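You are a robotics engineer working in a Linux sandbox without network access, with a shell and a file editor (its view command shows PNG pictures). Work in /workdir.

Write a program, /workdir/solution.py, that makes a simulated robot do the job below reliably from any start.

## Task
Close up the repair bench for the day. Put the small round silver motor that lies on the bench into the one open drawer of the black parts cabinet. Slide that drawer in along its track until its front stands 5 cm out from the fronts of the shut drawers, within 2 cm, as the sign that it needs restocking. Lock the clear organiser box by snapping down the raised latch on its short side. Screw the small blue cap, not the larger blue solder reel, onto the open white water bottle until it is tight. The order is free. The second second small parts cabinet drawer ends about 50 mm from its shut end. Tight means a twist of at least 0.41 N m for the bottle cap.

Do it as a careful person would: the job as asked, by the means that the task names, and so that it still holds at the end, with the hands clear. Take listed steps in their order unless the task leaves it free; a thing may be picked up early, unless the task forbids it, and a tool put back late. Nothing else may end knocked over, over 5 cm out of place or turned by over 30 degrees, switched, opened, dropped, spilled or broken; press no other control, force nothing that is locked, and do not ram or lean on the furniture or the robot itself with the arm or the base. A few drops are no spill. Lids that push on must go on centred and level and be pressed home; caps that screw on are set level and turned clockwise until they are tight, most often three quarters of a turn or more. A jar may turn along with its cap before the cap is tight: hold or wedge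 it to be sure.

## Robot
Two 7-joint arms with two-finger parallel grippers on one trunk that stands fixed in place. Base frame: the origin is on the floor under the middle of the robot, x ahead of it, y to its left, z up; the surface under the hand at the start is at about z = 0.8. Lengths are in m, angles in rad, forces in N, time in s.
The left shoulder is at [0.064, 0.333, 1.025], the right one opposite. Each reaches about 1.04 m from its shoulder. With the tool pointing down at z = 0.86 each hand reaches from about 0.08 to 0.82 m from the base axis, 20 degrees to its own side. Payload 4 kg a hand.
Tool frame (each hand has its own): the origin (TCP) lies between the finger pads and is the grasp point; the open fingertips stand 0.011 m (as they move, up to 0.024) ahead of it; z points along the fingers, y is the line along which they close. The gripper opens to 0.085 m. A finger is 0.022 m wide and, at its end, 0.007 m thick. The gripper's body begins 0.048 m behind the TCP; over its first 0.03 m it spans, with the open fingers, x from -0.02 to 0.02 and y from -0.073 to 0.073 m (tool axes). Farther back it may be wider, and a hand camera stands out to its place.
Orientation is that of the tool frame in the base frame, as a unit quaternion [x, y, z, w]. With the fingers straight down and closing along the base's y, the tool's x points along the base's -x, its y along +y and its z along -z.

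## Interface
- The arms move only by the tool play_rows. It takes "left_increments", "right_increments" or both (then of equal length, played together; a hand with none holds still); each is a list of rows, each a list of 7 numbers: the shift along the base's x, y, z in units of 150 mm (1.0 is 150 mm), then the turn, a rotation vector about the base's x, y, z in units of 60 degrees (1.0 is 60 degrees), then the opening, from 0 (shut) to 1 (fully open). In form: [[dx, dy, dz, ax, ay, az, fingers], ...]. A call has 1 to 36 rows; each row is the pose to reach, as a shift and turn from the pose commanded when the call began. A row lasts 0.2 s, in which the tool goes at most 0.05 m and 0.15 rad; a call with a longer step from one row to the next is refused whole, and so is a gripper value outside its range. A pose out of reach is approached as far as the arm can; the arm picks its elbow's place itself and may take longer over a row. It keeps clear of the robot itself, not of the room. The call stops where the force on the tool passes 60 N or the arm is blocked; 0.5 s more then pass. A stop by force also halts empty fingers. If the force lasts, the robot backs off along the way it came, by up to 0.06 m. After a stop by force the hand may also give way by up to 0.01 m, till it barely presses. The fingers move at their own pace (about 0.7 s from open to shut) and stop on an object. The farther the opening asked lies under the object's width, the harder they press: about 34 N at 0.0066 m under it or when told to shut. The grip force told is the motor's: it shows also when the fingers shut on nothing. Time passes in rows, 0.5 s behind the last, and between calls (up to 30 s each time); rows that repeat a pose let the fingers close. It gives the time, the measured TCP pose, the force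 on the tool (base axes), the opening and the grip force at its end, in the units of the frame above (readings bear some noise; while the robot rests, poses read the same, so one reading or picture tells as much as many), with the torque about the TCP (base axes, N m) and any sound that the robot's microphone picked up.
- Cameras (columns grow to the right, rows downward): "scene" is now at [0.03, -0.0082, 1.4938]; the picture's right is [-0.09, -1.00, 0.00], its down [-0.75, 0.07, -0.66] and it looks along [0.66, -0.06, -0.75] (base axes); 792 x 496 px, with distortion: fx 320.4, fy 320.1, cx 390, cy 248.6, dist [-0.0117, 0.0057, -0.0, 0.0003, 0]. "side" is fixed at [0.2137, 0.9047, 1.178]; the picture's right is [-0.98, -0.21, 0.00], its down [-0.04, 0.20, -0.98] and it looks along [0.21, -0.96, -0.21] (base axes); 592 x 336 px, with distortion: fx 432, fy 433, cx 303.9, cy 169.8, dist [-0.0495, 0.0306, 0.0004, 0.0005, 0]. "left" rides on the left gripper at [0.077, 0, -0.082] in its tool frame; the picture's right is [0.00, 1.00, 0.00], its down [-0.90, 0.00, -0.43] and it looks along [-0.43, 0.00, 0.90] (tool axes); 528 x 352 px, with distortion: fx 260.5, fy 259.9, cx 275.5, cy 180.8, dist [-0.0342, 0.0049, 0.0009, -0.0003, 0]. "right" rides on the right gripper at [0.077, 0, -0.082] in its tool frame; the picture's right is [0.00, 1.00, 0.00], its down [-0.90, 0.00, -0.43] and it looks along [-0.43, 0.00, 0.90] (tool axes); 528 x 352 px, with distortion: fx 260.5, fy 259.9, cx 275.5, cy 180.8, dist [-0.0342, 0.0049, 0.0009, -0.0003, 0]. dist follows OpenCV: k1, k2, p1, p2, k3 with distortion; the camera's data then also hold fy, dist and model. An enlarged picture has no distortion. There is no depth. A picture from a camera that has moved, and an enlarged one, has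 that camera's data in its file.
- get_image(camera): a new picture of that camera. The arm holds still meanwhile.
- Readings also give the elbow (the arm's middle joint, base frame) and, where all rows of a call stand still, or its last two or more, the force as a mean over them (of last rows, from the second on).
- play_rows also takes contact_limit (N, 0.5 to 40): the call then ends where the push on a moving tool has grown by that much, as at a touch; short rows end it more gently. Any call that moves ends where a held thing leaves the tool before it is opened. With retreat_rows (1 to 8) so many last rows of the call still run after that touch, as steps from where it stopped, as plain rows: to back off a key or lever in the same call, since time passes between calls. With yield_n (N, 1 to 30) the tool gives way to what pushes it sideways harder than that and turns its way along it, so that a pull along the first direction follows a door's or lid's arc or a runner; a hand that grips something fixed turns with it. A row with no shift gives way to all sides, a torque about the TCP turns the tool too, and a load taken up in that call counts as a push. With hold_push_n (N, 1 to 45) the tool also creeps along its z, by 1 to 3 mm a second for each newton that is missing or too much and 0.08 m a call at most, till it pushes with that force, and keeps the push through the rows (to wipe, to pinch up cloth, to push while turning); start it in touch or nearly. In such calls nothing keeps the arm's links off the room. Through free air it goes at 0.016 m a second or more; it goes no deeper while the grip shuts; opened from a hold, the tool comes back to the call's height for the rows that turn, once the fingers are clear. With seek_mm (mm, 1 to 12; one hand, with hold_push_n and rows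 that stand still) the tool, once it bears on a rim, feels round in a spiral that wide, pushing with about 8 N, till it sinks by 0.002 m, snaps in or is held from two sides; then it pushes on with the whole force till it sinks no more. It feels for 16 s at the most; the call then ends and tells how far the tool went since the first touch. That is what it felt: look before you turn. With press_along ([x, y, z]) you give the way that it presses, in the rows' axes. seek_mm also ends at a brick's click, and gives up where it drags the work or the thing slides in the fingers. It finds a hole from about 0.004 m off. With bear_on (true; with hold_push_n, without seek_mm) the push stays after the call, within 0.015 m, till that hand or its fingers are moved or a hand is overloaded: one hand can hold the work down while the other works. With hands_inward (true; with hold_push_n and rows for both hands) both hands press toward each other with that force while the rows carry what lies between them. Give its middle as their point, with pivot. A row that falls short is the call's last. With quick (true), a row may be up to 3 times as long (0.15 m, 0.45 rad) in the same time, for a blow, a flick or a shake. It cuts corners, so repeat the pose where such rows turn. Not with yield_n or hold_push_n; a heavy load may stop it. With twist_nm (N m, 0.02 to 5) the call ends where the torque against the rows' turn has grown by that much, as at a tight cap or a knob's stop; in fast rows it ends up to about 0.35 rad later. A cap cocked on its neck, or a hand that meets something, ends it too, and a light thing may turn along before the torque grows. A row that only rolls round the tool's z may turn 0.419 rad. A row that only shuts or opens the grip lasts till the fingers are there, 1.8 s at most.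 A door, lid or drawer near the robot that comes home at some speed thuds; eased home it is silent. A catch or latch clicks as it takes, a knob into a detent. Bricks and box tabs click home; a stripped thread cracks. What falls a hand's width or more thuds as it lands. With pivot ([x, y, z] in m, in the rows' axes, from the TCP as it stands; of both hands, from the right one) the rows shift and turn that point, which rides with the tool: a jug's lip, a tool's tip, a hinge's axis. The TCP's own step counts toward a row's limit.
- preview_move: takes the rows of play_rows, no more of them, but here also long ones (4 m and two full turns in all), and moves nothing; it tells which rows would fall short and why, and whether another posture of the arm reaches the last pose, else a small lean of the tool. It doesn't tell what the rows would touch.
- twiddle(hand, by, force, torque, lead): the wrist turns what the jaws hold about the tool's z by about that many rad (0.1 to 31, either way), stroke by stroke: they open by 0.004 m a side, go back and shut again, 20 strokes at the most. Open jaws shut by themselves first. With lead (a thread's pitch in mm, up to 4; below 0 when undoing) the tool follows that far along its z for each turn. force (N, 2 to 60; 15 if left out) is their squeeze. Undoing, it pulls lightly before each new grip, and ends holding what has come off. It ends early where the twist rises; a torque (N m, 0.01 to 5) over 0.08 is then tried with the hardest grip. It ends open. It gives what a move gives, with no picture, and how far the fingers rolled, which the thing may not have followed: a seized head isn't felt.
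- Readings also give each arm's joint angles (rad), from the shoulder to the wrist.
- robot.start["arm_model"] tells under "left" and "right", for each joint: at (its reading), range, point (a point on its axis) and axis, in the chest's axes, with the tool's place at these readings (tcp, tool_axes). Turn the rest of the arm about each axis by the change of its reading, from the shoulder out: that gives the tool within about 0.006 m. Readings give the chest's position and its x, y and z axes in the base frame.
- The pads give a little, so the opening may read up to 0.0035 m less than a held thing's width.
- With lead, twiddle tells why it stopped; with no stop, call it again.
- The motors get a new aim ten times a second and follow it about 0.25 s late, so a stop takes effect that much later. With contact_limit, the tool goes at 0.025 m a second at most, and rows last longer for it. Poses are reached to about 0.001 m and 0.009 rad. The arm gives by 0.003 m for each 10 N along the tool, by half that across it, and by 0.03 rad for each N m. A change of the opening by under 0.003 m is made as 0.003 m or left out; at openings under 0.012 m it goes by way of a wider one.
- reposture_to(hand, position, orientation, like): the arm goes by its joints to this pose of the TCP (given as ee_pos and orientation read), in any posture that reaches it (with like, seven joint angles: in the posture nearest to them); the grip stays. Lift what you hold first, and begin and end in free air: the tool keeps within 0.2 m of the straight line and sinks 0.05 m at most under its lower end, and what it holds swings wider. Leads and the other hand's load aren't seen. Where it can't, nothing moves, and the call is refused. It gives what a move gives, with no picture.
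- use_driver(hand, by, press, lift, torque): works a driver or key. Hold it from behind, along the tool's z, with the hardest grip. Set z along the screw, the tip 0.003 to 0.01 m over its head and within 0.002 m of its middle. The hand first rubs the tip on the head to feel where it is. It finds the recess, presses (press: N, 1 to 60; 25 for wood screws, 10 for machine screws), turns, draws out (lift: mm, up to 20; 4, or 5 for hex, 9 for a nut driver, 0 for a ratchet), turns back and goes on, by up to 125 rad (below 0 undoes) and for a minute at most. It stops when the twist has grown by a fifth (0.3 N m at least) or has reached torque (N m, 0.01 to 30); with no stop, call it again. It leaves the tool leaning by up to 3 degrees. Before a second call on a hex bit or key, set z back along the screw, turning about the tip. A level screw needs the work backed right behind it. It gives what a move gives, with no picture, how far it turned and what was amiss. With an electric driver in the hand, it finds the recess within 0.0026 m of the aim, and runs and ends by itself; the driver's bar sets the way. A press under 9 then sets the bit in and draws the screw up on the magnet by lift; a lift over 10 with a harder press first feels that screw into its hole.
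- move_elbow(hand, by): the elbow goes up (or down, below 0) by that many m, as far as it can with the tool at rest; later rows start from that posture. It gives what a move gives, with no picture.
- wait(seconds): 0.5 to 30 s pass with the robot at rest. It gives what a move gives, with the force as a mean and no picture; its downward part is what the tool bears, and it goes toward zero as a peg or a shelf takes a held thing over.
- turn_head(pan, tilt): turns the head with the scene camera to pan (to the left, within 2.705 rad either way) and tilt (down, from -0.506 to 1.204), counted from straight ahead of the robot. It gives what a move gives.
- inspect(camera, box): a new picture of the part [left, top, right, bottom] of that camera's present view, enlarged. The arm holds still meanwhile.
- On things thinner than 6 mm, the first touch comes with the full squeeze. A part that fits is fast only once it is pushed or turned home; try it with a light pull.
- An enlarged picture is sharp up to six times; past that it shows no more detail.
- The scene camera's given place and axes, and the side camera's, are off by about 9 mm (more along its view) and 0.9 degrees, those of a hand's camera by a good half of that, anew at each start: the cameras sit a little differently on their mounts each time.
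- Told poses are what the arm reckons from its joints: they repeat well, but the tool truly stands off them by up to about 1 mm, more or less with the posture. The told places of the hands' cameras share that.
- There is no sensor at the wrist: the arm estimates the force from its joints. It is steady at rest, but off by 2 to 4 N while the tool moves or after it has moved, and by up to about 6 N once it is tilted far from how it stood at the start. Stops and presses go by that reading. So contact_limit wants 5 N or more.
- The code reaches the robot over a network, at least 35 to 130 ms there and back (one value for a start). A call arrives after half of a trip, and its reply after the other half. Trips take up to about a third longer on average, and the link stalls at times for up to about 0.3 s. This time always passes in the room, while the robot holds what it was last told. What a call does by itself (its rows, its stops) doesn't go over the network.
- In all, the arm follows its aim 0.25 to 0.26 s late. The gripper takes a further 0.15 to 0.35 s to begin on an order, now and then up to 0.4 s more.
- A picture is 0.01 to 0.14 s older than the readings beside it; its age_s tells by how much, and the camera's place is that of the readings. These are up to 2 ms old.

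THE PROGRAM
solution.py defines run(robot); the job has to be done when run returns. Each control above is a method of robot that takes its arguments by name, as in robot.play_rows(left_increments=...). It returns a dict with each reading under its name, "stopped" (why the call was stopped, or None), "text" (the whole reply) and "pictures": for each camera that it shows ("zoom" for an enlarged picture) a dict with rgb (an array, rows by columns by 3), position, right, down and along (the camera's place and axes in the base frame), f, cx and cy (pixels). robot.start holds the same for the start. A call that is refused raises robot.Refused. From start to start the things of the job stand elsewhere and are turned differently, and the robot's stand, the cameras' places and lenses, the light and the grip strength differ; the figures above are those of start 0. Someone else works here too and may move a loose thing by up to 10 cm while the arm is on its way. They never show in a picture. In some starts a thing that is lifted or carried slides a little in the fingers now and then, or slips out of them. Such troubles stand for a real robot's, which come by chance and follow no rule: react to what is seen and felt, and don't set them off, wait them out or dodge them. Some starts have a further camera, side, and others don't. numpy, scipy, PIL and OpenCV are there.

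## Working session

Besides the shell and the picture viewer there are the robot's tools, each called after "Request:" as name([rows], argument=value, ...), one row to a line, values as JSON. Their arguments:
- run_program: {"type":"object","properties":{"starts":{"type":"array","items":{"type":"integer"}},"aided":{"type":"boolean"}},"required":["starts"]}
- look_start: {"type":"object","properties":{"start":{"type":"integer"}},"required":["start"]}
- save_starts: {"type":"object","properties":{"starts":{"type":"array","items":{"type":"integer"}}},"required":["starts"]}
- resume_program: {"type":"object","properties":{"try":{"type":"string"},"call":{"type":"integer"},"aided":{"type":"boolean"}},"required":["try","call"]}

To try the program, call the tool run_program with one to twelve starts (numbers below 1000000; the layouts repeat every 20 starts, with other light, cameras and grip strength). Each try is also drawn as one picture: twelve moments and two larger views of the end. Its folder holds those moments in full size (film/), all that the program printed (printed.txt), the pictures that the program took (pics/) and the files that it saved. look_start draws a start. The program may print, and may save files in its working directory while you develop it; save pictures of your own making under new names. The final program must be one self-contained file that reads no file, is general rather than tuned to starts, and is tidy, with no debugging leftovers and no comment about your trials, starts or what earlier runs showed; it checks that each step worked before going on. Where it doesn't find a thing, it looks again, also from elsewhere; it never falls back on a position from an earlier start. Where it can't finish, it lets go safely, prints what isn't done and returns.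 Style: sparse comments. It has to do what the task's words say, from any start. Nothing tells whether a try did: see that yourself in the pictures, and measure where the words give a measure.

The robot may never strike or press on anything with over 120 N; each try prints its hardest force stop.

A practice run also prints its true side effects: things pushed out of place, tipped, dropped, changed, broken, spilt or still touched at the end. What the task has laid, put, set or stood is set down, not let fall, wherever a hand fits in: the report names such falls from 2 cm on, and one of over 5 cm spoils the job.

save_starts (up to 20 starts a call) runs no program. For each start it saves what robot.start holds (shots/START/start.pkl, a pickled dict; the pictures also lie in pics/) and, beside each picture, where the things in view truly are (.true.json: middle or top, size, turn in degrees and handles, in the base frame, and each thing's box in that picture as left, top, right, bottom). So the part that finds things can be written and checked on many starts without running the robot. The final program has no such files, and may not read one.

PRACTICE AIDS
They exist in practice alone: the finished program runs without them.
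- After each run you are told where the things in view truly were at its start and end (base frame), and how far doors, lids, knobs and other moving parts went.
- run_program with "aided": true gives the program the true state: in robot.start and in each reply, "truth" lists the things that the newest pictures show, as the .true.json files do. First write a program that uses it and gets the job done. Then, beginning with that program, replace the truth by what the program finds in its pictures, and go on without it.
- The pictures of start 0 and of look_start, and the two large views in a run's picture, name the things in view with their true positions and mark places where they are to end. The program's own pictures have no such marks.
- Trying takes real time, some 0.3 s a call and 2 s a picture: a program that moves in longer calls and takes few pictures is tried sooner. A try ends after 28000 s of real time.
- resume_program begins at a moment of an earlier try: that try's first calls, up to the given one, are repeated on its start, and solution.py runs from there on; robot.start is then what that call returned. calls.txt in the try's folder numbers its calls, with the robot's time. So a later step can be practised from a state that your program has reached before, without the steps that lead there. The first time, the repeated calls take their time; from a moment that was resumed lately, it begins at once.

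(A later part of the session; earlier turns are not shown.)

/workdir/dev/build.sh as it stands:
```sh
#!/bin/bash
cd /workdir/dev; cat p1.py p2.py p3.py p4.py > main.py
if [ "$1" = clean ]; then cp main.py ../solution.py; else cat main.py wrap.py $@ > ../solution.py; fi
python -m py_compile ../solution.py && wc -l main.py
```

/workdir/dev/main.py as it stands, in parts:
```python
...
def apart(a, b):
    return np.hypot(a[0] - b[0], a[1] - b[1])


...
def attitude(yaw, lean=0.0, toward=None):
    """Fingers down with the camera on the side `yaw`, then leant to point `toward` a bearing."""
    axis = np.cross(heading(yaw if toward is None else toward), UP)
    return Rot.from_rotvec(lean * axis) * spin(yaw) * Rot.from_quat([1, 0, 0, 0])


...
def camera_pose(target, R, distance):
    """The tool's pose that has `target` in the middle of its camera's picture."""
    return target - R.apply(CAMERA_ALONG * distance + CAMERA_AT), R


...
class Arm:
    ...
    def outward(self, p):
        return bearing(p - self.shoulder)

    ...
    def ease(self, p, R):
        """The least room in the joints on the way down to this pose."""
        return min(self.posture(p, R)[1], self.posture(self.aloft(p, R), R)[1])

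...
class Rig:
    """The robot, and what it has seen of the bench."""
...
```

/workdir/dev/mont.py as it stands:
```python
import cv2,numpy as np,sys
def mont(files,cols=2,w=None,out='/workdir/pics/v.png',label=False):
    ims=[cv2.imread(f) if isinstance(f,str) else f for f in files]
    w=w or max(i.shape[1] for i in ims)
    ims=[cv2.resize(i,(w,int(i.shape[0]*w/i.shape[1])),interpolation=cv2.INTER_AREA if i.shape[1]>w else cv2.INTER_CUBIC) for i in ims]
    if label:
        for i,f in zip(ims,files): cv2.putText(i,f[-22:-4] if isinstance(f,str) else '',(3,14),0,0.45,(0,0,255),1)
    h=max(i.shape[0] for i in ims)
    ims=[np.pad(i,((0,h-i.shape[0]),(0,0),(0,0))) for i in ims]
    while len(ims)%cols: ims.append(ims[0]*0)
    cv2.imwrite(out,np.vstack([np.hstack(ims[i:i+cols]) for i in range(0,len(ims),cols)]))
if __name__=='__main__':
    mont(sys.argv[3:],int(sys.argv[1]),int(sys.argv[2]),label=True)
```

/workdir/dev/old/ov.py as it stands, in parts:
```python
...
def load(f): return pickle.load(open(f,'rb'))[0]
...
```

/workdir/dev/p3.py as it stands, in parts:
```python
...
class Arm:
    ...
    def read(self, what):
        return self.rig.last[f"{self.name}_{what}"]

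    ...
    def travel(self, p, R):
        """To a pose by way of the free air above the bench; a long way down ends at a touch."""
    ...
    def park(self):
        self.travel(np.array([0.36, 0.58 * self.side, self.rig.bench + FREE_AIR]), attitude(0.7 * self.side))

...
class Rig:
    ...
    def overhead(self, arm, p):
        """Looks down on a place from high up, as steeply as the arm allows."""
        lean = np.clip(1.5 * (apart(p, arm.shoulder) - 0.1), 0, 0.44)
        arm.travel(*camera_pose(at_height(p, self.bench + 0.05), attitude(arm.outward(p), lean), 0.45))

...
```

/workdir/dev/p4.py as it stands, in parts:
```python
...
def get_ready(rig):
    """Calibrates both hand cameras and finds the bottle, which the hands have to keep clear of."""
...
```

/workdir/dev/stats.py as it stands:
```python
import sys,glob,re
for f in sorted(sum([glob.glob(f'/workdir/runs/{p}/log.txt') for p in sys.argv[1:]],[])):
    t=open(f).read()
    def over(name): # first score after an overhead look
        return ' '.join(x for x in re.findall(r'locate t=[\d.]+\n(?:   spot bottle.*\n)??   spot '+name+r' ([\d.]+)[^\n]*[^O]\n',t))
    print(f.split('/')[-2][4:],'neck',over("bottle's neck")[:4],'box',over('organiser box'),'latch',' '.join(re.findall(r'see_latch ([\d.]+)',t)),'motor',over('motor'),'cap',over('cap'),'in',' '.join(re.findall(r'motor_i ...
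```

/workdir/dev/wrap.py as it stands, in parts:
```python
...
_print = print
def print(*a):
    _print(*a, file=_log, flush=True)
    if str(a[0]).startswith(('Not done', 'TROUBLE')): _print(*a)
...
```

```bash
cd /workdir; for s in 95 102 103 105 106 107; do echo == $s; grep -E "TROUBLE|Not done|turn_cap|motor_in_drawer [TF]|see_drawer D" runs/033_start$s/log.txt | sed -E 's/array|np.float64|Drawer//g' | cut -c1-150; done; cd dev; timeout 100 python stats.py '033*'
```

```text
== 95
   see_drawer (label=([ 0.7623, -0.2801,  1.0031]), inward=([1.    , 0.0023, 0.    ]), out=(0.12447551717513025))
   see_drawer (label=([ 0.7621, -0.2805,  1.0047]), inward=([1.    , 0.0049, 0.    ]), out=(0.12640865535099927))
   motor_in_drawer False 0.00
   motor_in_drawer True 0.62
   see_drawer (label=([ 0.7628, -0.2805,  1.0043]), inward=([ 1.    ,  0.0039, -0.    ]), out=(0.1261522119714607))
   see_drawer (label=([ 0.84  , -0.2803,  1.0045]), inward=([ 1.    ,  0.0026, -0.    ]), out=(0.04884788844956901))
   turn_cap twist 0.82
== 102
   see_drawer (label=([ 0.7618, -0.2297,  1.0021]), inward=([ 1.    , -0.0099, -0.    ]), out=(0.12579055646010565))
   see_drawer (label=([ 0.7601, -0.2308,  1.0044]), inward=([1.    , 0.0029, 0.    ]), out=(0.12458214000905303))
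   motor_in_drawer False 0.00
   motor_in_drawer True 0.75
   see_drawer (label=([ 0.7615, -0.2307,  1.0036]), inward=([1.    , 0.0034, 0.    ]), out=(0.12441260423701758))
   see_drawer (label=([ 0.8344, -0.2306,  1.0055]), inward=([1.    , 0.0012, 0.    ]), out=(0.05070108406409227))
   turn_cap twist 0.57
== 103
   see_drawer (label=([ 0.7594, -0.2808,  1.0047]), inward=([ 1.    ,  0.0067, -0.    ]), out=(0.1253208261502573))
   see_drawer (label=([ 0.7603, -0.2818,  1.0041]), inward=([1.    , 0.0006, 0.    ]), out=(0.12495360720704246))
   motor_in_drawer False 0.00
   motor_in_drawer True 0.60
   see_drawer (label=([ 0.7606, -0.2817,  1.0043]), inward=([1.    , 0.0015, 0.    ]), out=(0.12437000432916907))
   see_drawer (label=([ 0.8346, -0.2815,  1.0042]), inward=([1.    , 0.0006, 0.    ]), out=(0.05096406995914419))
   turn_cap twist 0.63
== 105
   see_drawer (label=([ 0.7116, -0.2797,  1.0025]), inward=([1.    , 0.0096, 0.    ]), out=(0.12291571880178284))
   see_drawer (label=([ 0.7104, -0.2809,  1.0051]), inward=([1.    , 0.0042, 0.    ]), out=(0.12433937935070527))
   motor_in_drawer False 0.00
   motor_in_drawer True 0.77
   see_drawer (label=([ 0.7107, -0.2807,  1.005 ]), inward=([1.    , 0.0034, 0.    ]), out=(0.1247752480739425))
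   see_drawer (label=([ 0.7851, -0.2805,  1.0049]), inward=([1.    , 0.0056, 0.    ]), out=(0.05048446698104447))
   turn_cap twist 0.56
== 106
   see_drawer (label=([ 0.71  , -0.2825,  1.0053]), inward=([1.    , 0.0068, 0.    ]), out=(0.12244073634234662))
   see_drawer (label=([ 0.7108, -0.2827,  1.0047]), inward=([ 1.    , -0.0013,  0.    ]), out=(0.12427828026388295))
   motor_in_drawer False 0.00
   motor_in_drawer True 0.86
   see_drawer (label=([ 0.7104, -0.2827,  1.0051]), inward=([ 1.    , -0.0026,  0.    ]), out=(0.12476174684491789))
   see_drawer (label=([ 0.7842, -0.2829,  1.005 ]), inward=([ 1.    , -0.0036,  0.    ]), out=(0.05125873632385583))
   turn_cap twist 0.42
   turn_cap twist 0.90
== 107
   see_drawer (label=([ 0.7592, -0.2829,  1.0038]), inward=([1.    , 0.0049, 0.    ]), out=(0.12488229457484915))
   see_drawer (label=([ 0.7592, -0.2829,  1.0039]), inward=([ 1.    , -0.0013,  0.    ]), out=(0.12503977370229646))
   motor_in_drawer False 0.00
   motor_in_drawer True 0.61
   see_drawer (label=([ 0.7595, -0.2828,  1.0038]), inward=([1.    , 0.0009, 0.    ]), out=(0.12500105020926566))
   see_drawer (label=([ 0.8328, -0.2828,  1.0031]), inward=([ 1.    , -0.0028,  0.    ]), out=(0.0519473620990399))
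   turn_cap twist 0.86
start102 neck 0.38 box 0.43 0.43 latch 0.24 0.89 0.89 0.24 0.50 0.24 0.58 motor 0.62 cap 1.00 in 0.00 0.75 tw 0.57 seek 0 T 0
start103 neck 0.48 box 0.39 0.41 latch 0.27 0.87 0.84 0.27 0.45 0.23 0.58 motor 0.59 cap 1.00 in 0.00 0.60 tw 0.63 seek 0 T 0
start105 neck 0.67 box 0.42 0.44 latch 0.27 0.91 0.87 0.26 0.52 0.23 0.58 motor 0.71 cap 1.00 in 0.00 0.77 tw 0.56 seek 0 T 0
start106 neck 0.14 box 0.43 0.44 latch 0.25 0.89 0.88 0.25 0.49 0.23 0.58 motor 0.59 cap 1.00 in 0.00 0.86 tw 0.42 0.90 seek 0 T 0
start107 neck 0.35 box 0.39 0.33 latch 0.25 0.84 0.85 0.25 0.51 0.22 0.58 motor 0.48 cap 1.00 in 0.00 0.61 tw 0.86 seek 0 T 0
start95 neck 0.35 box 0.36 0.39 latch 0.27 0.89 0.90 0.26 0.44 0.23 0.58 motor 0.63 cap 1.00 in 0.00 0.62 tw 0.82 seek 0 T 0
```

View /workdir/runs/033_start107/film.png

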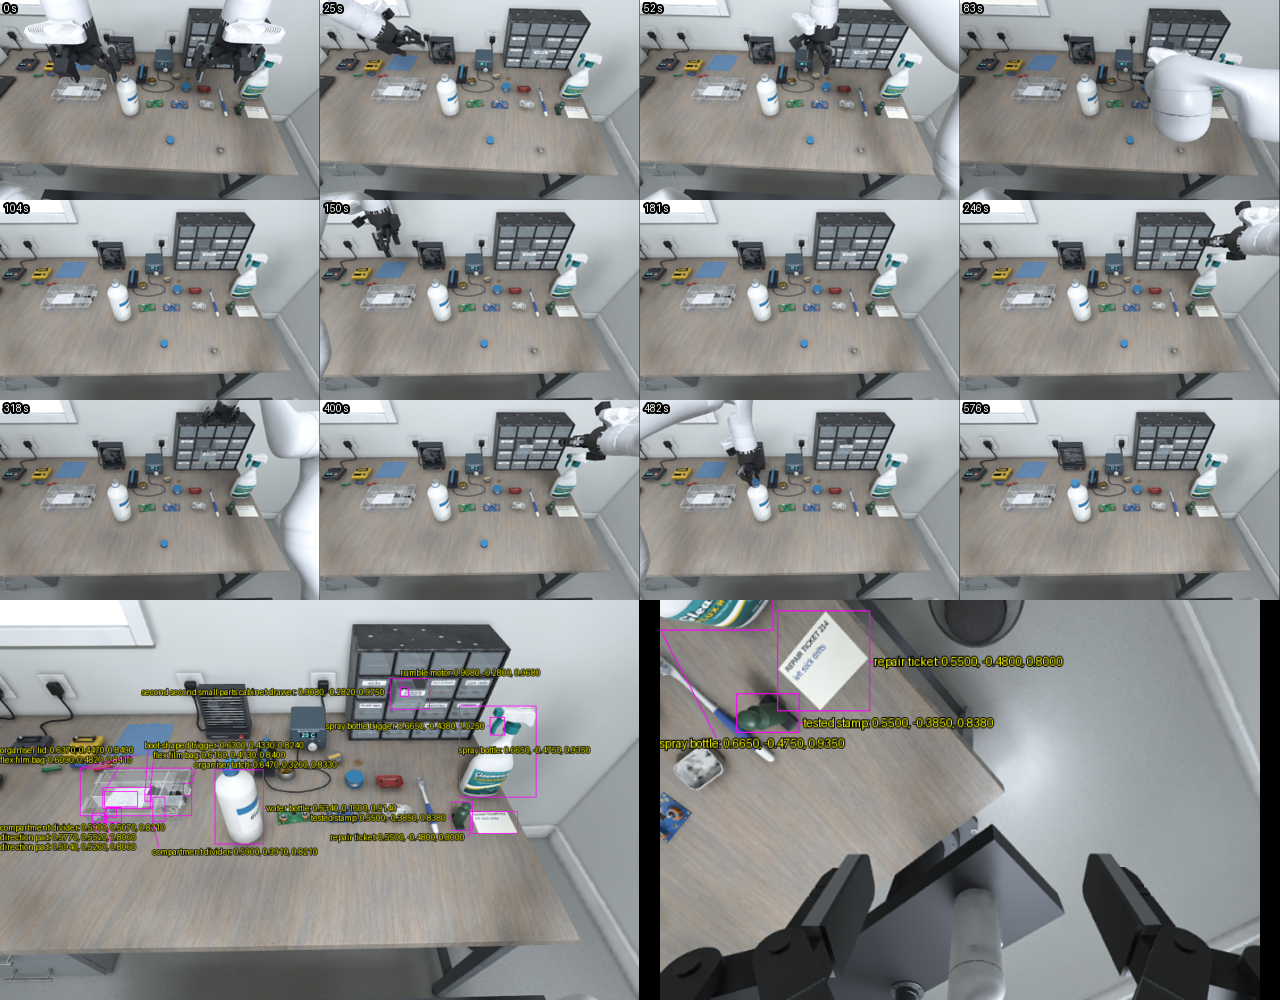

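```bash
cd /workdir && grep -n -E "neck|STEP|fit_circle|capped" runs/033_start106/log.txt | cut -c1-140; cat dev/t_neck.py; grep -A40 "look left cap_bottle" runs/033_start106/log.txt | cut -c1-200 | head -50
```

```text
1:STEP get_ready t=0
4:   spot bottle's neck 0.26 [0.2696 0.324  1.0127] yaw 0.0
6:   spot bottle's neck 0.14 [0.2764 0.3332 1.0127] yaw 0.0
7:   spot bottle's neck 0.14 [0.2768 0.3336 1.0127] yaw 0.0
8:STEP lock_box t=105
11:   spot bottle's neck 0.03 [0.5928 0.4748 1.0127] yaw 0.0 NO
22:   spot bottle's neck 0.03 [0.5928 0.4748 1.0127] yaw 0.0 NO
30:STEP store_motor t=182
50:   spot bottle's neck 0.02 [ 0.5043 -0.0325  1.0127] yaw 0.0 NO
60:STEP set_drawer t=330
75:STEP cap_bottle t=407
77:   spot bottle's neck 0.17 [0.2764 0.3332 1.0127] yaw 0.0
78:   spot bottle's neck 0.16 [0.2768 0.3336 1.0127] yaw 0.0
80:   fit_circle [0.276  0.3322 1.0127] guess [0.2768 0.3336 1.0127]
82:   fit_circle [0.2747 0.3345 1.0127] guess [0.2768 0.3336 1.0127]
85:   spot bottle's neck 0.05 [ 0.4359 -0.0341  1.0127] yaw 0.0 NO
91:   fit_circle [ 0.3191 -0.0395  0.8165] guess [ 0.3187 -0.0381  0.8165]
97:   fit_circle [0.2758 0.3335 1.0127] guess [0.2754 0.3333 1.0127]
105:   spot bottle's neck 0.01 [0.4656 0.1369 1.0127] yaw 0.0 NO
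106:   spot capped bottle 0.49 [0.2792 0.3339 1.0292] yaw 0.0
108:   fit_circle [0.2746 0.3335 1.0332] guess [0.2792 0.3339 1.0332]
112:   fit_circle [0.2747 0.3332 1.0332] guess [0.2746 0.3335 1.0332]
130:   fit_circle [0.2746 0.3336 1.0332] guess [0.2747 0.3332 1.0332]
import sys
from data import *
import main as M
def parts_of(see,plan):
    got=[]; m=plan.match
    plan.match=lambda parts,reach,yaws=(0.0,): (got.append((parts,reach)),m(parts,reach,yaws))[1]
    r=see(plan); plan.match=m
    parts,reach=got[0]; n=int(reach/plan.step); i,j=np.unravel_index(plan.distances(r.at).argmin(),plan.light.shape)
    return r,[cue[i-n:i+n+1,j-n:j+n+1][plan.mask(part,r.yaw,reach)].mean()**w for cue,part,w in parts]
ims=[]
for f in sorted(sum([glob.glob(f'/workdir/runs/{p}/log.txt') for p in sys.argv[1:]],[])):
    run=f.split('/')[-2]; L,mounts,bench,log=looks(run)
    names=sorted((int(p.split('/')[-1].split('_')[0]),p.split('_')[-1][:-4]) for p in glob.glob(f'/workdir/runs/{run}/pics/*.png'))
    a,b=[(a[0],b[0]) for a,b,c in zip(names,names[1:],names[2:]+[(0,'')]) if a[1]=='left' and b[1]=='zoom' and c[1]!='zoom'][0]
    V=[pic(run,n,mounts['left']) for n in (a,b)]
    c=V[1].on_level(V[1].size/2,bench+M.RING_Z)[0]
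    r,vals=parts_of(M.see_neck,M.Plan(V,c,0.15,0.0012))
    second=M.see_neck(M.Plan(V,c,0.25,0.0012,skip=[r.at]))
    print(run[4:],f"{r.score:.2f} false {second.score:.2f}",np.array(vals),(r.at-c)[:2])
    ims.append(cv2.getRectSubPix(bgr(V[1].rgb),(150,150),tuple(map(float,V[1].project(r.at)))))
mont(ims,6,220)
```

```bash
cd /workdir/dev && timeout 500 python t_neck.py '033*' '032*' '028*' '024*'
```

```text
start29 0.36 false 0.04 [1.   0.95 1.   0.83 0.96 0.94 0.69 0.74] [-0.02 -0.01]
start68 0.44 false 0.03 [1.   0.95 1.   0.91 0.96 0.8  0.7  0.95] [-0.02  0.01]
start72 0.34 false 0.02 [1.   0.95 1.   0.87 0.98 0.86 0.55 0.88] [ 0.02 -0.01]
start73 0.38 false 0.02 [0.99 0.94 1.   0.85 0.97 0.92 0.66 0.81] [-0.   -0.01]
start74 0.43 false 0.04 [1.   0.95 1.   0.92 0.94 0.75 0.74 0.95] [-0.01  0.  ]
start76 0.67 false 0.02 [1.   0.94 1.   0.87 0.92 0.95 0.97 0.96] [0.01 0.  ]
start77 0.23 false 0.05 [1.   0.94 1.   0.85 0.62 0.86 0.86 0.65] [ 0.01 -0.01]
start78 0.20 false 0.01 [1.   0.92 1.   0.59 0.97 0.77 0.55 0.9 ] [ 0.   -0.02]
start79 0.29 false 0.05 [1.   0.94 1.   0.86 0.73 0.58 0.88 0.95] [-0.    0.01]
start90 0.28 false 0.05 [1.   0.96 1.   0.85 0.94 0.83 0.54 0.83] [-0.02 -0.01]
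start93 0.44 false 0.01 [1.   0.94 1.   0.9  0.99 0.84 0.67 0.93] [-0.    0.01]
start95 0.36 false 0.02 [1.   0.96 1.   0.85 0.99 0.84 0.59 0.91] [-0.    0.01]
start100 0.68 false 0.02 [1.   0.94 1.   0.9  0.95 0.96 0.93 0.94] [-0.  0.]
start101 0.56 false 0.03 [1.   0.95 1.   0.91 0.95 0.87 0.84 0.95] [-0.02  0.01]
start102 0.41 false 0.04 [0.95 0.95 1.   0.9  0.96 0.86 0.69 0.89] [0.01 0.  ]
start103 0.47 false 0.03 [1.   0.94 1.   0.9  0.77 0.79 0.96 0.97] [0.01 0.01]
start104 0.25 false 0.03 [0.92 0.95 1.   0.9  0.91 0.89 0.57 0.69] [-0.03 -0.01]
start95 0.35 false 0.02 [1.   0.96 1.   0.85 0.98 0.81 0.6  0.92] [-0.    0.01]
start102 0.38 false 0.04 [0.96 0.95 1.   0.9  0.98 0.9  0.63 0.85] [0.01 0.  ]
start103 0.47 false 0.03 [1.   0.93 1.   0.9  0.77 0.78 0.95 0.97] [0.01 0.01]
start105 0.65 false 0.03 [1.   0.94 1.   0.92 0.89 0.89 0.97 0.97] [0.   0.01]
start106 0.15 false 0.01 [1.   0.91 0.99 0.61 0.91 0.78 0.44 0.83] [0.   0.01]
start107 0.33 false 0.04 [0.58 0.94 1.   0.86 0.93 0.96 0.91 0.88] [-0.01 -0.01]
start95 0.35 false 0.02 [1.   0.96 1.   0.85 0.98 0.82 0.58 0.91] [-0.    0.01]
```

View /workdir/pics/v.png

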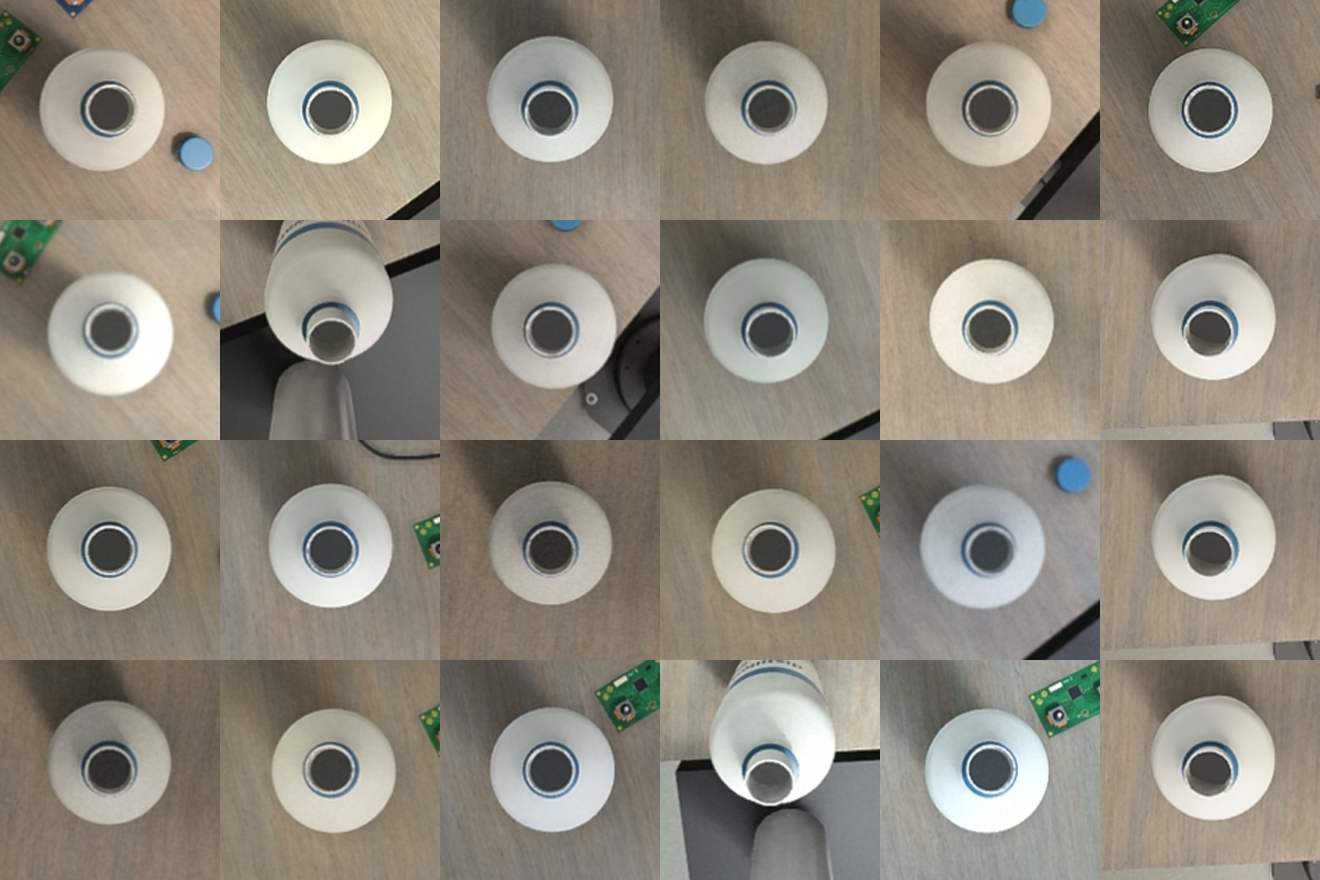

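```bash
cd /workdir/dev && cat > t_over.py <<'EOF'
from data import *
import main as M
st=pickle.load(open('/workdir/shots/0/start.pkl','rb'))
class R: start=st
rig=M.Rig(R)
for arm in (rig.left,rig.right):
  print(arm.name)
  for x in (0.2,0.24,0.28,0.33,0.38,0.43):
    row=[]
    for y in (0.0,0.1,0.2,0.27,0.33,0.4,0.5,0.6):
        p=np.array([x,y*arm.side,0.85]); d=M.apart(p,arm.shoulder)
        lean=np.clip(1.5*(d-0.1),0,0.44)
        a=arm.ease(*M.camera_pose(p,M.attitude(arm.outward(p),lean),0.45))
        turn=np.clip(10*(0.39-d),0,np.pi/2)
        b=arm.ease(*M.camera_pose(p,M.attitude(arm.outward(p)-arm.side*turn,0.44),0.45))
        c=arm.ease(*M.camera_pose(p,M.attitude(arm.outward(p),0.44),0.45))
        row.append(f"{a:.2f}/{b:.2f}/{c:.2f}")
    print(x,' '.join(row))
EOF
timeout 200 python t_over.py; grep -h "water bottle" -o -E ../shots/*/pics/*scene*.true.json | wc -l; python - <<'EOF'
import json,glob
for s in range(20):
    for f in glob.glob(f'/workdir/shots/{s}/pics/*scene*.true.json'):
        d=json.load(open(f)); d=d if isinstance(d,list) else d.get('things',d)
        T={t['name']:t for t in d}
        print(s,[T[k]['middle'][:2] for k in ('water bottle','rumble motor') if k in T],end='; ')
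EOF
```

```text
left
0.2 0.72/0.71/0.77 0.55/0.26/0.66 0.42/0.09/0.51 0.37/0.04/-0.38 0.36/0.02/-0.37 0.38/0.05/-0.39 0.46/0.13/0.58 0.61/0.42/0.71
0.24 0.76/0.77/0.79 0.59/0.36/0.69 0.47/0.12/0.58 0.42/0.09/0.51 0.41/0.08/0.49 0.42/0.09/0.52 0.51/0.17/0.63 0.64/0.52/0.74
0.28 0.80/0.80/0.80 0.64/0.50/0.73 0.52/0.20/0.64 0.48/0.13/0.59 0.46/0.12/0.58 0.48/0.13/0.60 0.56/0.29/0.68 0.69/0.65/0.76
0.33 0.81/0.81/0.81 0.71/0.69/0.77 0.60/0.39/0.70 0.56/0.28/0.67 0.54/0.26/0.66 0.56/0.29/0.68 0.63/0.49/0.73 0.76/0.78/0.79
0.38 0.82/0.82/0.82 0.80/0.80/0.80 0.69/0.64/0.76 0.65/0.53/0.74 0.64/0.49/0.73 0.65/0.54/0.74 0.72/0.71/0.77 0.81/0.81/0.81
0.43 0.82/0.82/0.82 0.82/0.82/0.82 0.79/0.80/0.80 0.75/0.76/0.79 0.74/0.74/0.78 0.75/0.77/0.79 0.81/0.81/0.81 0.82/0.82/0.82
right
0.2 0.73/0.72/0.77 0.55/0.27/0.66 0.43/0.09/0.51 0.37/0.04/-0.38 0.36/0.02/-0.36 0.38/0.05/-0.40 0.46/0.13/0.58 0.60/0.41/0.71
0.24 0.76/0.78/0.79 0.59/0.37/0.69 0.47/0.12/0.58 0.42/0.09/0.51 0.41/0.08/0.48 0.43/0.09/0.52 0.51/0.17/0.63 0.64/0.52/0.74
0.28 0.80/0.80/0.80 0.64/0.50/0.73 0.52/0.21/0.64 0.48/0.13/0.59 0.47/0.12/0.57 0.48/0.13/0.60 0.56/0.29/0.68 0.69/0.65/0.76
0.33 0.82/0.82/0.82 0.71/0.69/0.77 0.60/0.40/0.71 0.56/0.29/0.67 0.55/0.26/0.66 0.56/0.29/0.68 0.63/0.49/0.73 0.76/0.78/0.79
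0.38 0.82/0.82/0.82 0.80/0.80/0.80 0.69/0.64/0.76 0.65/0.53/0.74 0.64/0.50/0.73 0.65/0.54/0.74 0.72/0.71/0.77 0.81/0.81/0.81
0.43 0.82/0.82/0.82 0.82/0.82/0.82 0.79/0.80/0.80 0.75/0.77/0.79 0.74/0.75/0.78 0.75/0.77/0.79 0.81/0.81/0.81 0.82/0.82/0.82
20Traceback (most recent call last):
  File "<stdin>", line 6, in <module>
KeyError: 'middle'
```

View /workdir/start0/pics/000_side.png

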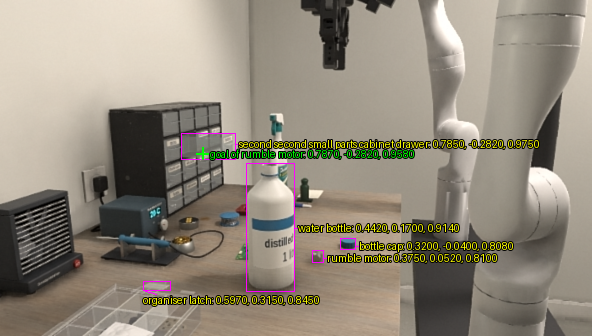

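```bash
cd /workdir/dev && python - <<'EOF'
import json,glob
for s in range(20):
    for f in glob.glob(f'/workdir/shots/{s}/pics/*scene*.true.json'):
        d=json.load(open(f)); d=d if isinstance(d,list) else d.get('things',d)
        T={t['name']:t for t in d}
        print(s,[[round(v,2) for v in (T[k].get('middle') or T[k].get('top') or T[k].get('position') or [0,0])[:2]] for k in ('water bottle','rumble motor') if k in T],end='; ')
print(T.get('water bottle'))
EOF
cat x_rec.py | head -30
```

```text
0 [[0, 0], [0, 0]]; 1 [[0, 0], [0, 0]]; 2 [[0, 0], [0, 0]]; 3 [[0, 0], [0, 0]]; 4 [[0, 0], [0, 0]]; 5 [[0, 0], [0, 0]]; 6 [[0, 0], [0, 0]]; 7 [[0, 0], [0, 0]]; 8 [[0, 0], [0, 0]]; 9 [[0, 0], [0, 0]]; 10 [[0, 0], [0, 0]]; 11 [[0, 0], [0, 0]]; 12 [[0, 0], [0, 0]]; 13 [[0, 0], [0, 0]]; 14 [[0, 0], [0, 0]]; 15 [[0, 0], [0, 0]]; 16 [[0, 0], [0, 0]]; 17 [[0, 0], [0, 0]]; 18 [[0, 0], [0, 0]]; 19 [[0, 0], [0, 0]]; {'name': 'water bottle', 'centre': [0.309, 0.046, 0.914], 'size': [0.086, 0.086, 0.228], 'yaw': -154.0, 'tilt': 0, 'foot_top_z': [0.8, 1.028], 'box': [347, 301, 393, 378]}
def run(robot):
    rig = Rig(robot)
    get_ready(rig); rig.right.park()
    cap, views = rig.locate(rig.left, CAP)
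    place = carry_cap(rig, *cap_grasp(rig, cap, views)); rig.left.park()
    for _ in range(1 if rig.bottle[1] > 0.1 else 2):
        tip_cap(rig, rig.locate(rig.right, CAP, known=place)[0])
    attempt(rig, cap_bottle, "cap")
```

```bash
cd /workdir/dev && sed -i 's/        lean = np.clip(1.5 \* (apart(p, arm.shoulder) - 0.1), 0, 0.44)/        lean = min(1.6 * apart(p, arm.shoulder), 0.44)/' p3.py && grep -n "lean = min" p3.py && cat > x_over.py <<'EOF'
def run(robot):
    rig = Rig(robot)
    get_ready(rig)
    for arm, other in ((rig.left, rig.right), (rig.right, rig.left)):
        other.park()
        for x, y in ((0.2, 0.33), (0.25, 0.25), (0.24, 0.42), (0.28, 0.33), (0.33, 0.3), (0.25, 0.1)):
            try:
                rig.overhead(arm, np.array([x, y * arm.side, 0]))
                e = arm.read("elbow")
                arm.travel(np.array([x, y * arm.side, 1.14]), attitude(arm.outward(np.array([x, y * arm.side, 0])) + 1))
                _print(arm.name, x, y, e, round(rig.last["time"]))
            except Trouble as t:
                _print(arm.name, x, y, "TROUBLE", t)
    _print([l.split()[3] for l in open("log.txt") if "neck" in l])
EOF
./build.sh x_over.py
```

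```text
251:        lean = min(1.6 * apart(p, arm.shoulder), 0.44)
1222 main.py
```

Request:
run_program(starts=[106,78], aided=true)

```text
start 106: the program ran to its end; ended at 221 s after 103 calls; force stops 0; side effects: none; picture: runs/034_start106/film.png
truly, at the start (base frame, m): rumble motor middle [0.473, -0.034, 0.81], turned -178.0 degrees; second second small parts cabinet drawer inside top [0.787, -0.282, 0.958], turned -90.0 degrees; second second small parts cabinet drawer middle [0.785, -0.282, 0.975], slid to 0.1248 (shut 0.0, open 0.125); organiser latch middle [0.597, 0.315, 0.845], turned to 80.0 degrees (shut 0.0, open 80.0); water bottle middle [0.276, 0.333, 0.914], turned 129.0 degrees; bottle cap middle [0.32, -0.04, 0.808], turned -90.0 degrees; circuit board middle [0.53, -0.09, 0.809], turned -90.0 degrees
truly, at the end (base frame, m): rumble motor middle [0.473, -0.034, 0.81], turned -178.0 degrees; second second small parts cabinet drawer inside top [0.787, -0.282, 0.958], turned -90.0 degrees; second second small parts cabinet drawer middle [0.785, -0.282, 0.975], slid to 0.1248 (shut 0.0, open 0.125); organiser latch middle [0.597, 0.315, 0.845], turned to 80.0 degrees (shut 0.0, open 80.0); water bottle middle [0.276, 0.333, 0.914], turned 129.0 degrees; bottle cap middle [0.32, -0.04, 0.808], turned -90.0 degrees; flex film bag middle [0.559, 0.482, 0.841], its own corners [[0.534, 0.519, 0.842], [0.538, 0.442, 0.837], [0.577, 0.452, 0.842], [0.586, 0.516, 0.841]], 100% lying open; compartment divider middle [0.54, 0.507, 0.821], turned -90.0 degrees; direction pad middle [0.527, 0.552, 0.806], turned -90.0 degrees; flex film bag middle [0.566, 0.473, 0.84], its own corners [[0.531, 0.524, 0.841],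 [0.534, 0.427, 0.835], [0.598, 0.424, 0.841], [0.602, 0.517, 0.837]], 100% lying open; direction pad middle [0.544, 0.526, 0.806], turned -65.0 degrees; organiser lid middle [0.587, 0.447, 0.849], turned to -0.0 degrees (shut 0.0, open 185.0); compartment divider middle [0.54, 0.391, 0.821], turned -90.0 degrees; glossy ribbed trigger middle [0.58, 0.407, 0.834], turned -90.0 degrees; pointed trigger middle [0.58, 0.417, 0.825], turned -89.0 degrees; parts organiser middle [0.587, 0.453, 0.821], turned -90.0 degrees
truly, parts that move: second second small parts cabinet drawer slides from 0 (shut) to 125 (open) mm: 124.8 at the start, 124.8 to 124.8 on the way, 124.8 at the end; organiser latch turns from 0 (shut) to 80 (open) degrees: 80 at the start, 80 to 80 on the way, 80 at the end; spray bottle trigger turns from 0 (shut) to 20 (open) degrees: -0 at the start, -0 to -0 on the way, -0 at the end; organiser lid turns from 0 (shut) to 185 (open) degrees: -0 at the start, -0 to -0 on the way, -0 at the end; top second small parts cabinet drawer slides from 0 (shut) to 125 (open) mm: 0 at the start, 0 to 0 on the way, 0 at the end
left 0.2 0.33 [-0.1231, 0.3341, 1.404] 112
left 0.25 0.25 [-0.1151, 0.402, 1.4009] 122
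left 0.24 0.42 [-0.1101, 0.2499, 1.4009] 131
left 0.28 0.33 [-0.13, 0.3319, 1.3999] 141
left 0.33 0.3 [-0.1299, 0.349, 1.3998] 151
left 0.25 0.1 [-0.053, 0.462, 1.408] 160
right 0.2 0.33 [-0.122, -0.3309, 1.404] 174
right 0.25 0.25 [-0.1179, -0.399, 1.4001] 184
right 0.24 0.42 [-0.1089, -0.2521, 1.402] 193
right 0.28 0.33 [-0.1269, -0.3292, 1.402] 203
right 0.33 0.3 [-0.131, -0.348, 1.399] 212
right 0.25 0.1 [-0.0532, -0.4608, 1.4079] 221
['0.26', '0.29', '0.28']

start 78: the program ran to its end; ended at 218 s after 103 calls; force stops 0; side effects: none; picture: runs/034_start78/film.png
truly, at the start (base frame, m): rumble motor middle [0.249, -0.229, 0.81], turned 165.0 degrees; second second small parts cabinet drawer middle [0.785, -0.282, 0.975], slid to 0.1248 (shut 0.0, open 0.125); organiser latch middle [0.597, 0.315, 0.845], turned to 80.0 degrees (shut 0.0, open 80.0); water bottle middle [0.249, 0.24, 0.914], turned 69.0 degrees; bottle cap middle [0.32, -0.04, 0.808], turned -90.0 degrees; spray bottle trigger middle [0.615, -0.438, 1.025], turned to -0.0 degrees (shut 0.0, open 20.0); circuit board middle [0.53, -0.09, 0.809], turned -90.0 degrees; rear cover middle [0.53, -0.23, 0.808], turned -101.0 degrees
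truly, at the end (base frame, m): rumble motor middle [0.249, -0.229, 0.81], turned 165.0 degrees; second second small parts cabinet drawer middle [0.785, -0.282, 0.975], slid to 0.1248 (shut 0.0, open 0.125); organiser latch middle [0.597, 0.315, 0.845], turned to 80.0 degrees (shut 0.0, open 80.0); water bottle middle [0.249, 0.24, 0.914], turned 69.0 degrees; bottle cap middle [0.32, -0.04, 0.808], turned -90.0 degrees; flex film bag middle [0.559, 0.482, 0.841], its own corners [[0.534, 0.519, 0.842], [0.538, 0.442, 0.837], [0.577, 0.452, 0.842], [0.586, 0.516, 0.841]], 100% lying open; compartment divider middle [0.54, 0.507, 0.821], turned -90.0 degrees; direction pad middle [0.527, 0.552, 0.806], turned -90.0 degrees; flex film bag middle [0.566, 0.473, 0.84], its own corners [[0.531, 0.524, 0.841], [0.534, 0.427, 0.835], [0.598, 0.424, 0.841], [0.602, 0.517, 0.837]], 100% lying open; direction pad middle [0.544, 0.526, 0.806], turned -65.0 degrees; organiser lid middle [0.587, 0.447, 0.849], turned to -0.0 degrees (shut 0.0, open 185.0); compartment divider middle [0.54, 0.391, 0.821], turned -90.0 degrees; boot-shaped trigger middle [0.58, 0.433, 0.824], turned -90.0 degrees; glossy ribbed trigger middle [0.58, 0.407, 0.834], turned -90.0 degrees; pointed trigger middle [0.58, 0.417, 0.825], turned -89.0 degrees; parts organiser middle [0.587, 0.453, 0.821], turned -90.0 degrees
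truly, parts that move: second second small parts cabinet drawer slides from 0 (shut) to 125 (open) mm: 124.8 at the start, 124.8 to 124.8 on the way, 124.8 at the end; organiser latch turns from 0 (shut) to 80 (open) degrees: 80 at the start, 80 to 80 on the way, 80 at the end; spray bottle trigger turns from 0 (shut) to 20 (open) degrees: -0 at the start, -0 to -0 on the way, -0 at the end; organiser lid turns from 0 (shut) to 185 (open) degrees: -0 at the start, -0 to -0 on the way, -0 at the end; top second small parts cabinet drawer slides from 0 (shut) to 125 (open) mm: 0 at the start, 0 to 0 on the way, 0 at the end
left 0.2 0.33 [-0.1239, 0.332, 1.4029] 110
left 0.25 0.25 [-0.1169, 0.4031, 1.3989] 120
left 0.24 0.42 [-0.1099, 0.2501, 1.401] 129
left 0.28 0.33 [-0.128, 0.3309, 1.401] 139
left 0.33 0.3 [-0.1301, 0.3517, 1.399] 148
left 0.25 0.1 [-0.0521, 0.4611, 1.4089] 158
right 0.2 0.33 [-0.125, -0.331, 1.4033] 172
right 0.25 0.25 [-0.1159, -0.4, 1.3999] 181
right 0.24 0.42 [-0.1101, -0.253, 1.4021] 190
right 0.28 0.33 [-0.1291, -0.3288, 1.401] 200
right 0.33 0.3 [-0.132, -0.3479, 1.399] 209
right 0.25 0.1 [-0.053, -0.4619, 1.408] 218
['0.31', '0.30', '0.32']
```

```bash
cd /workdir/dev && ./build.sh
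```

```text
1222 main.py
```

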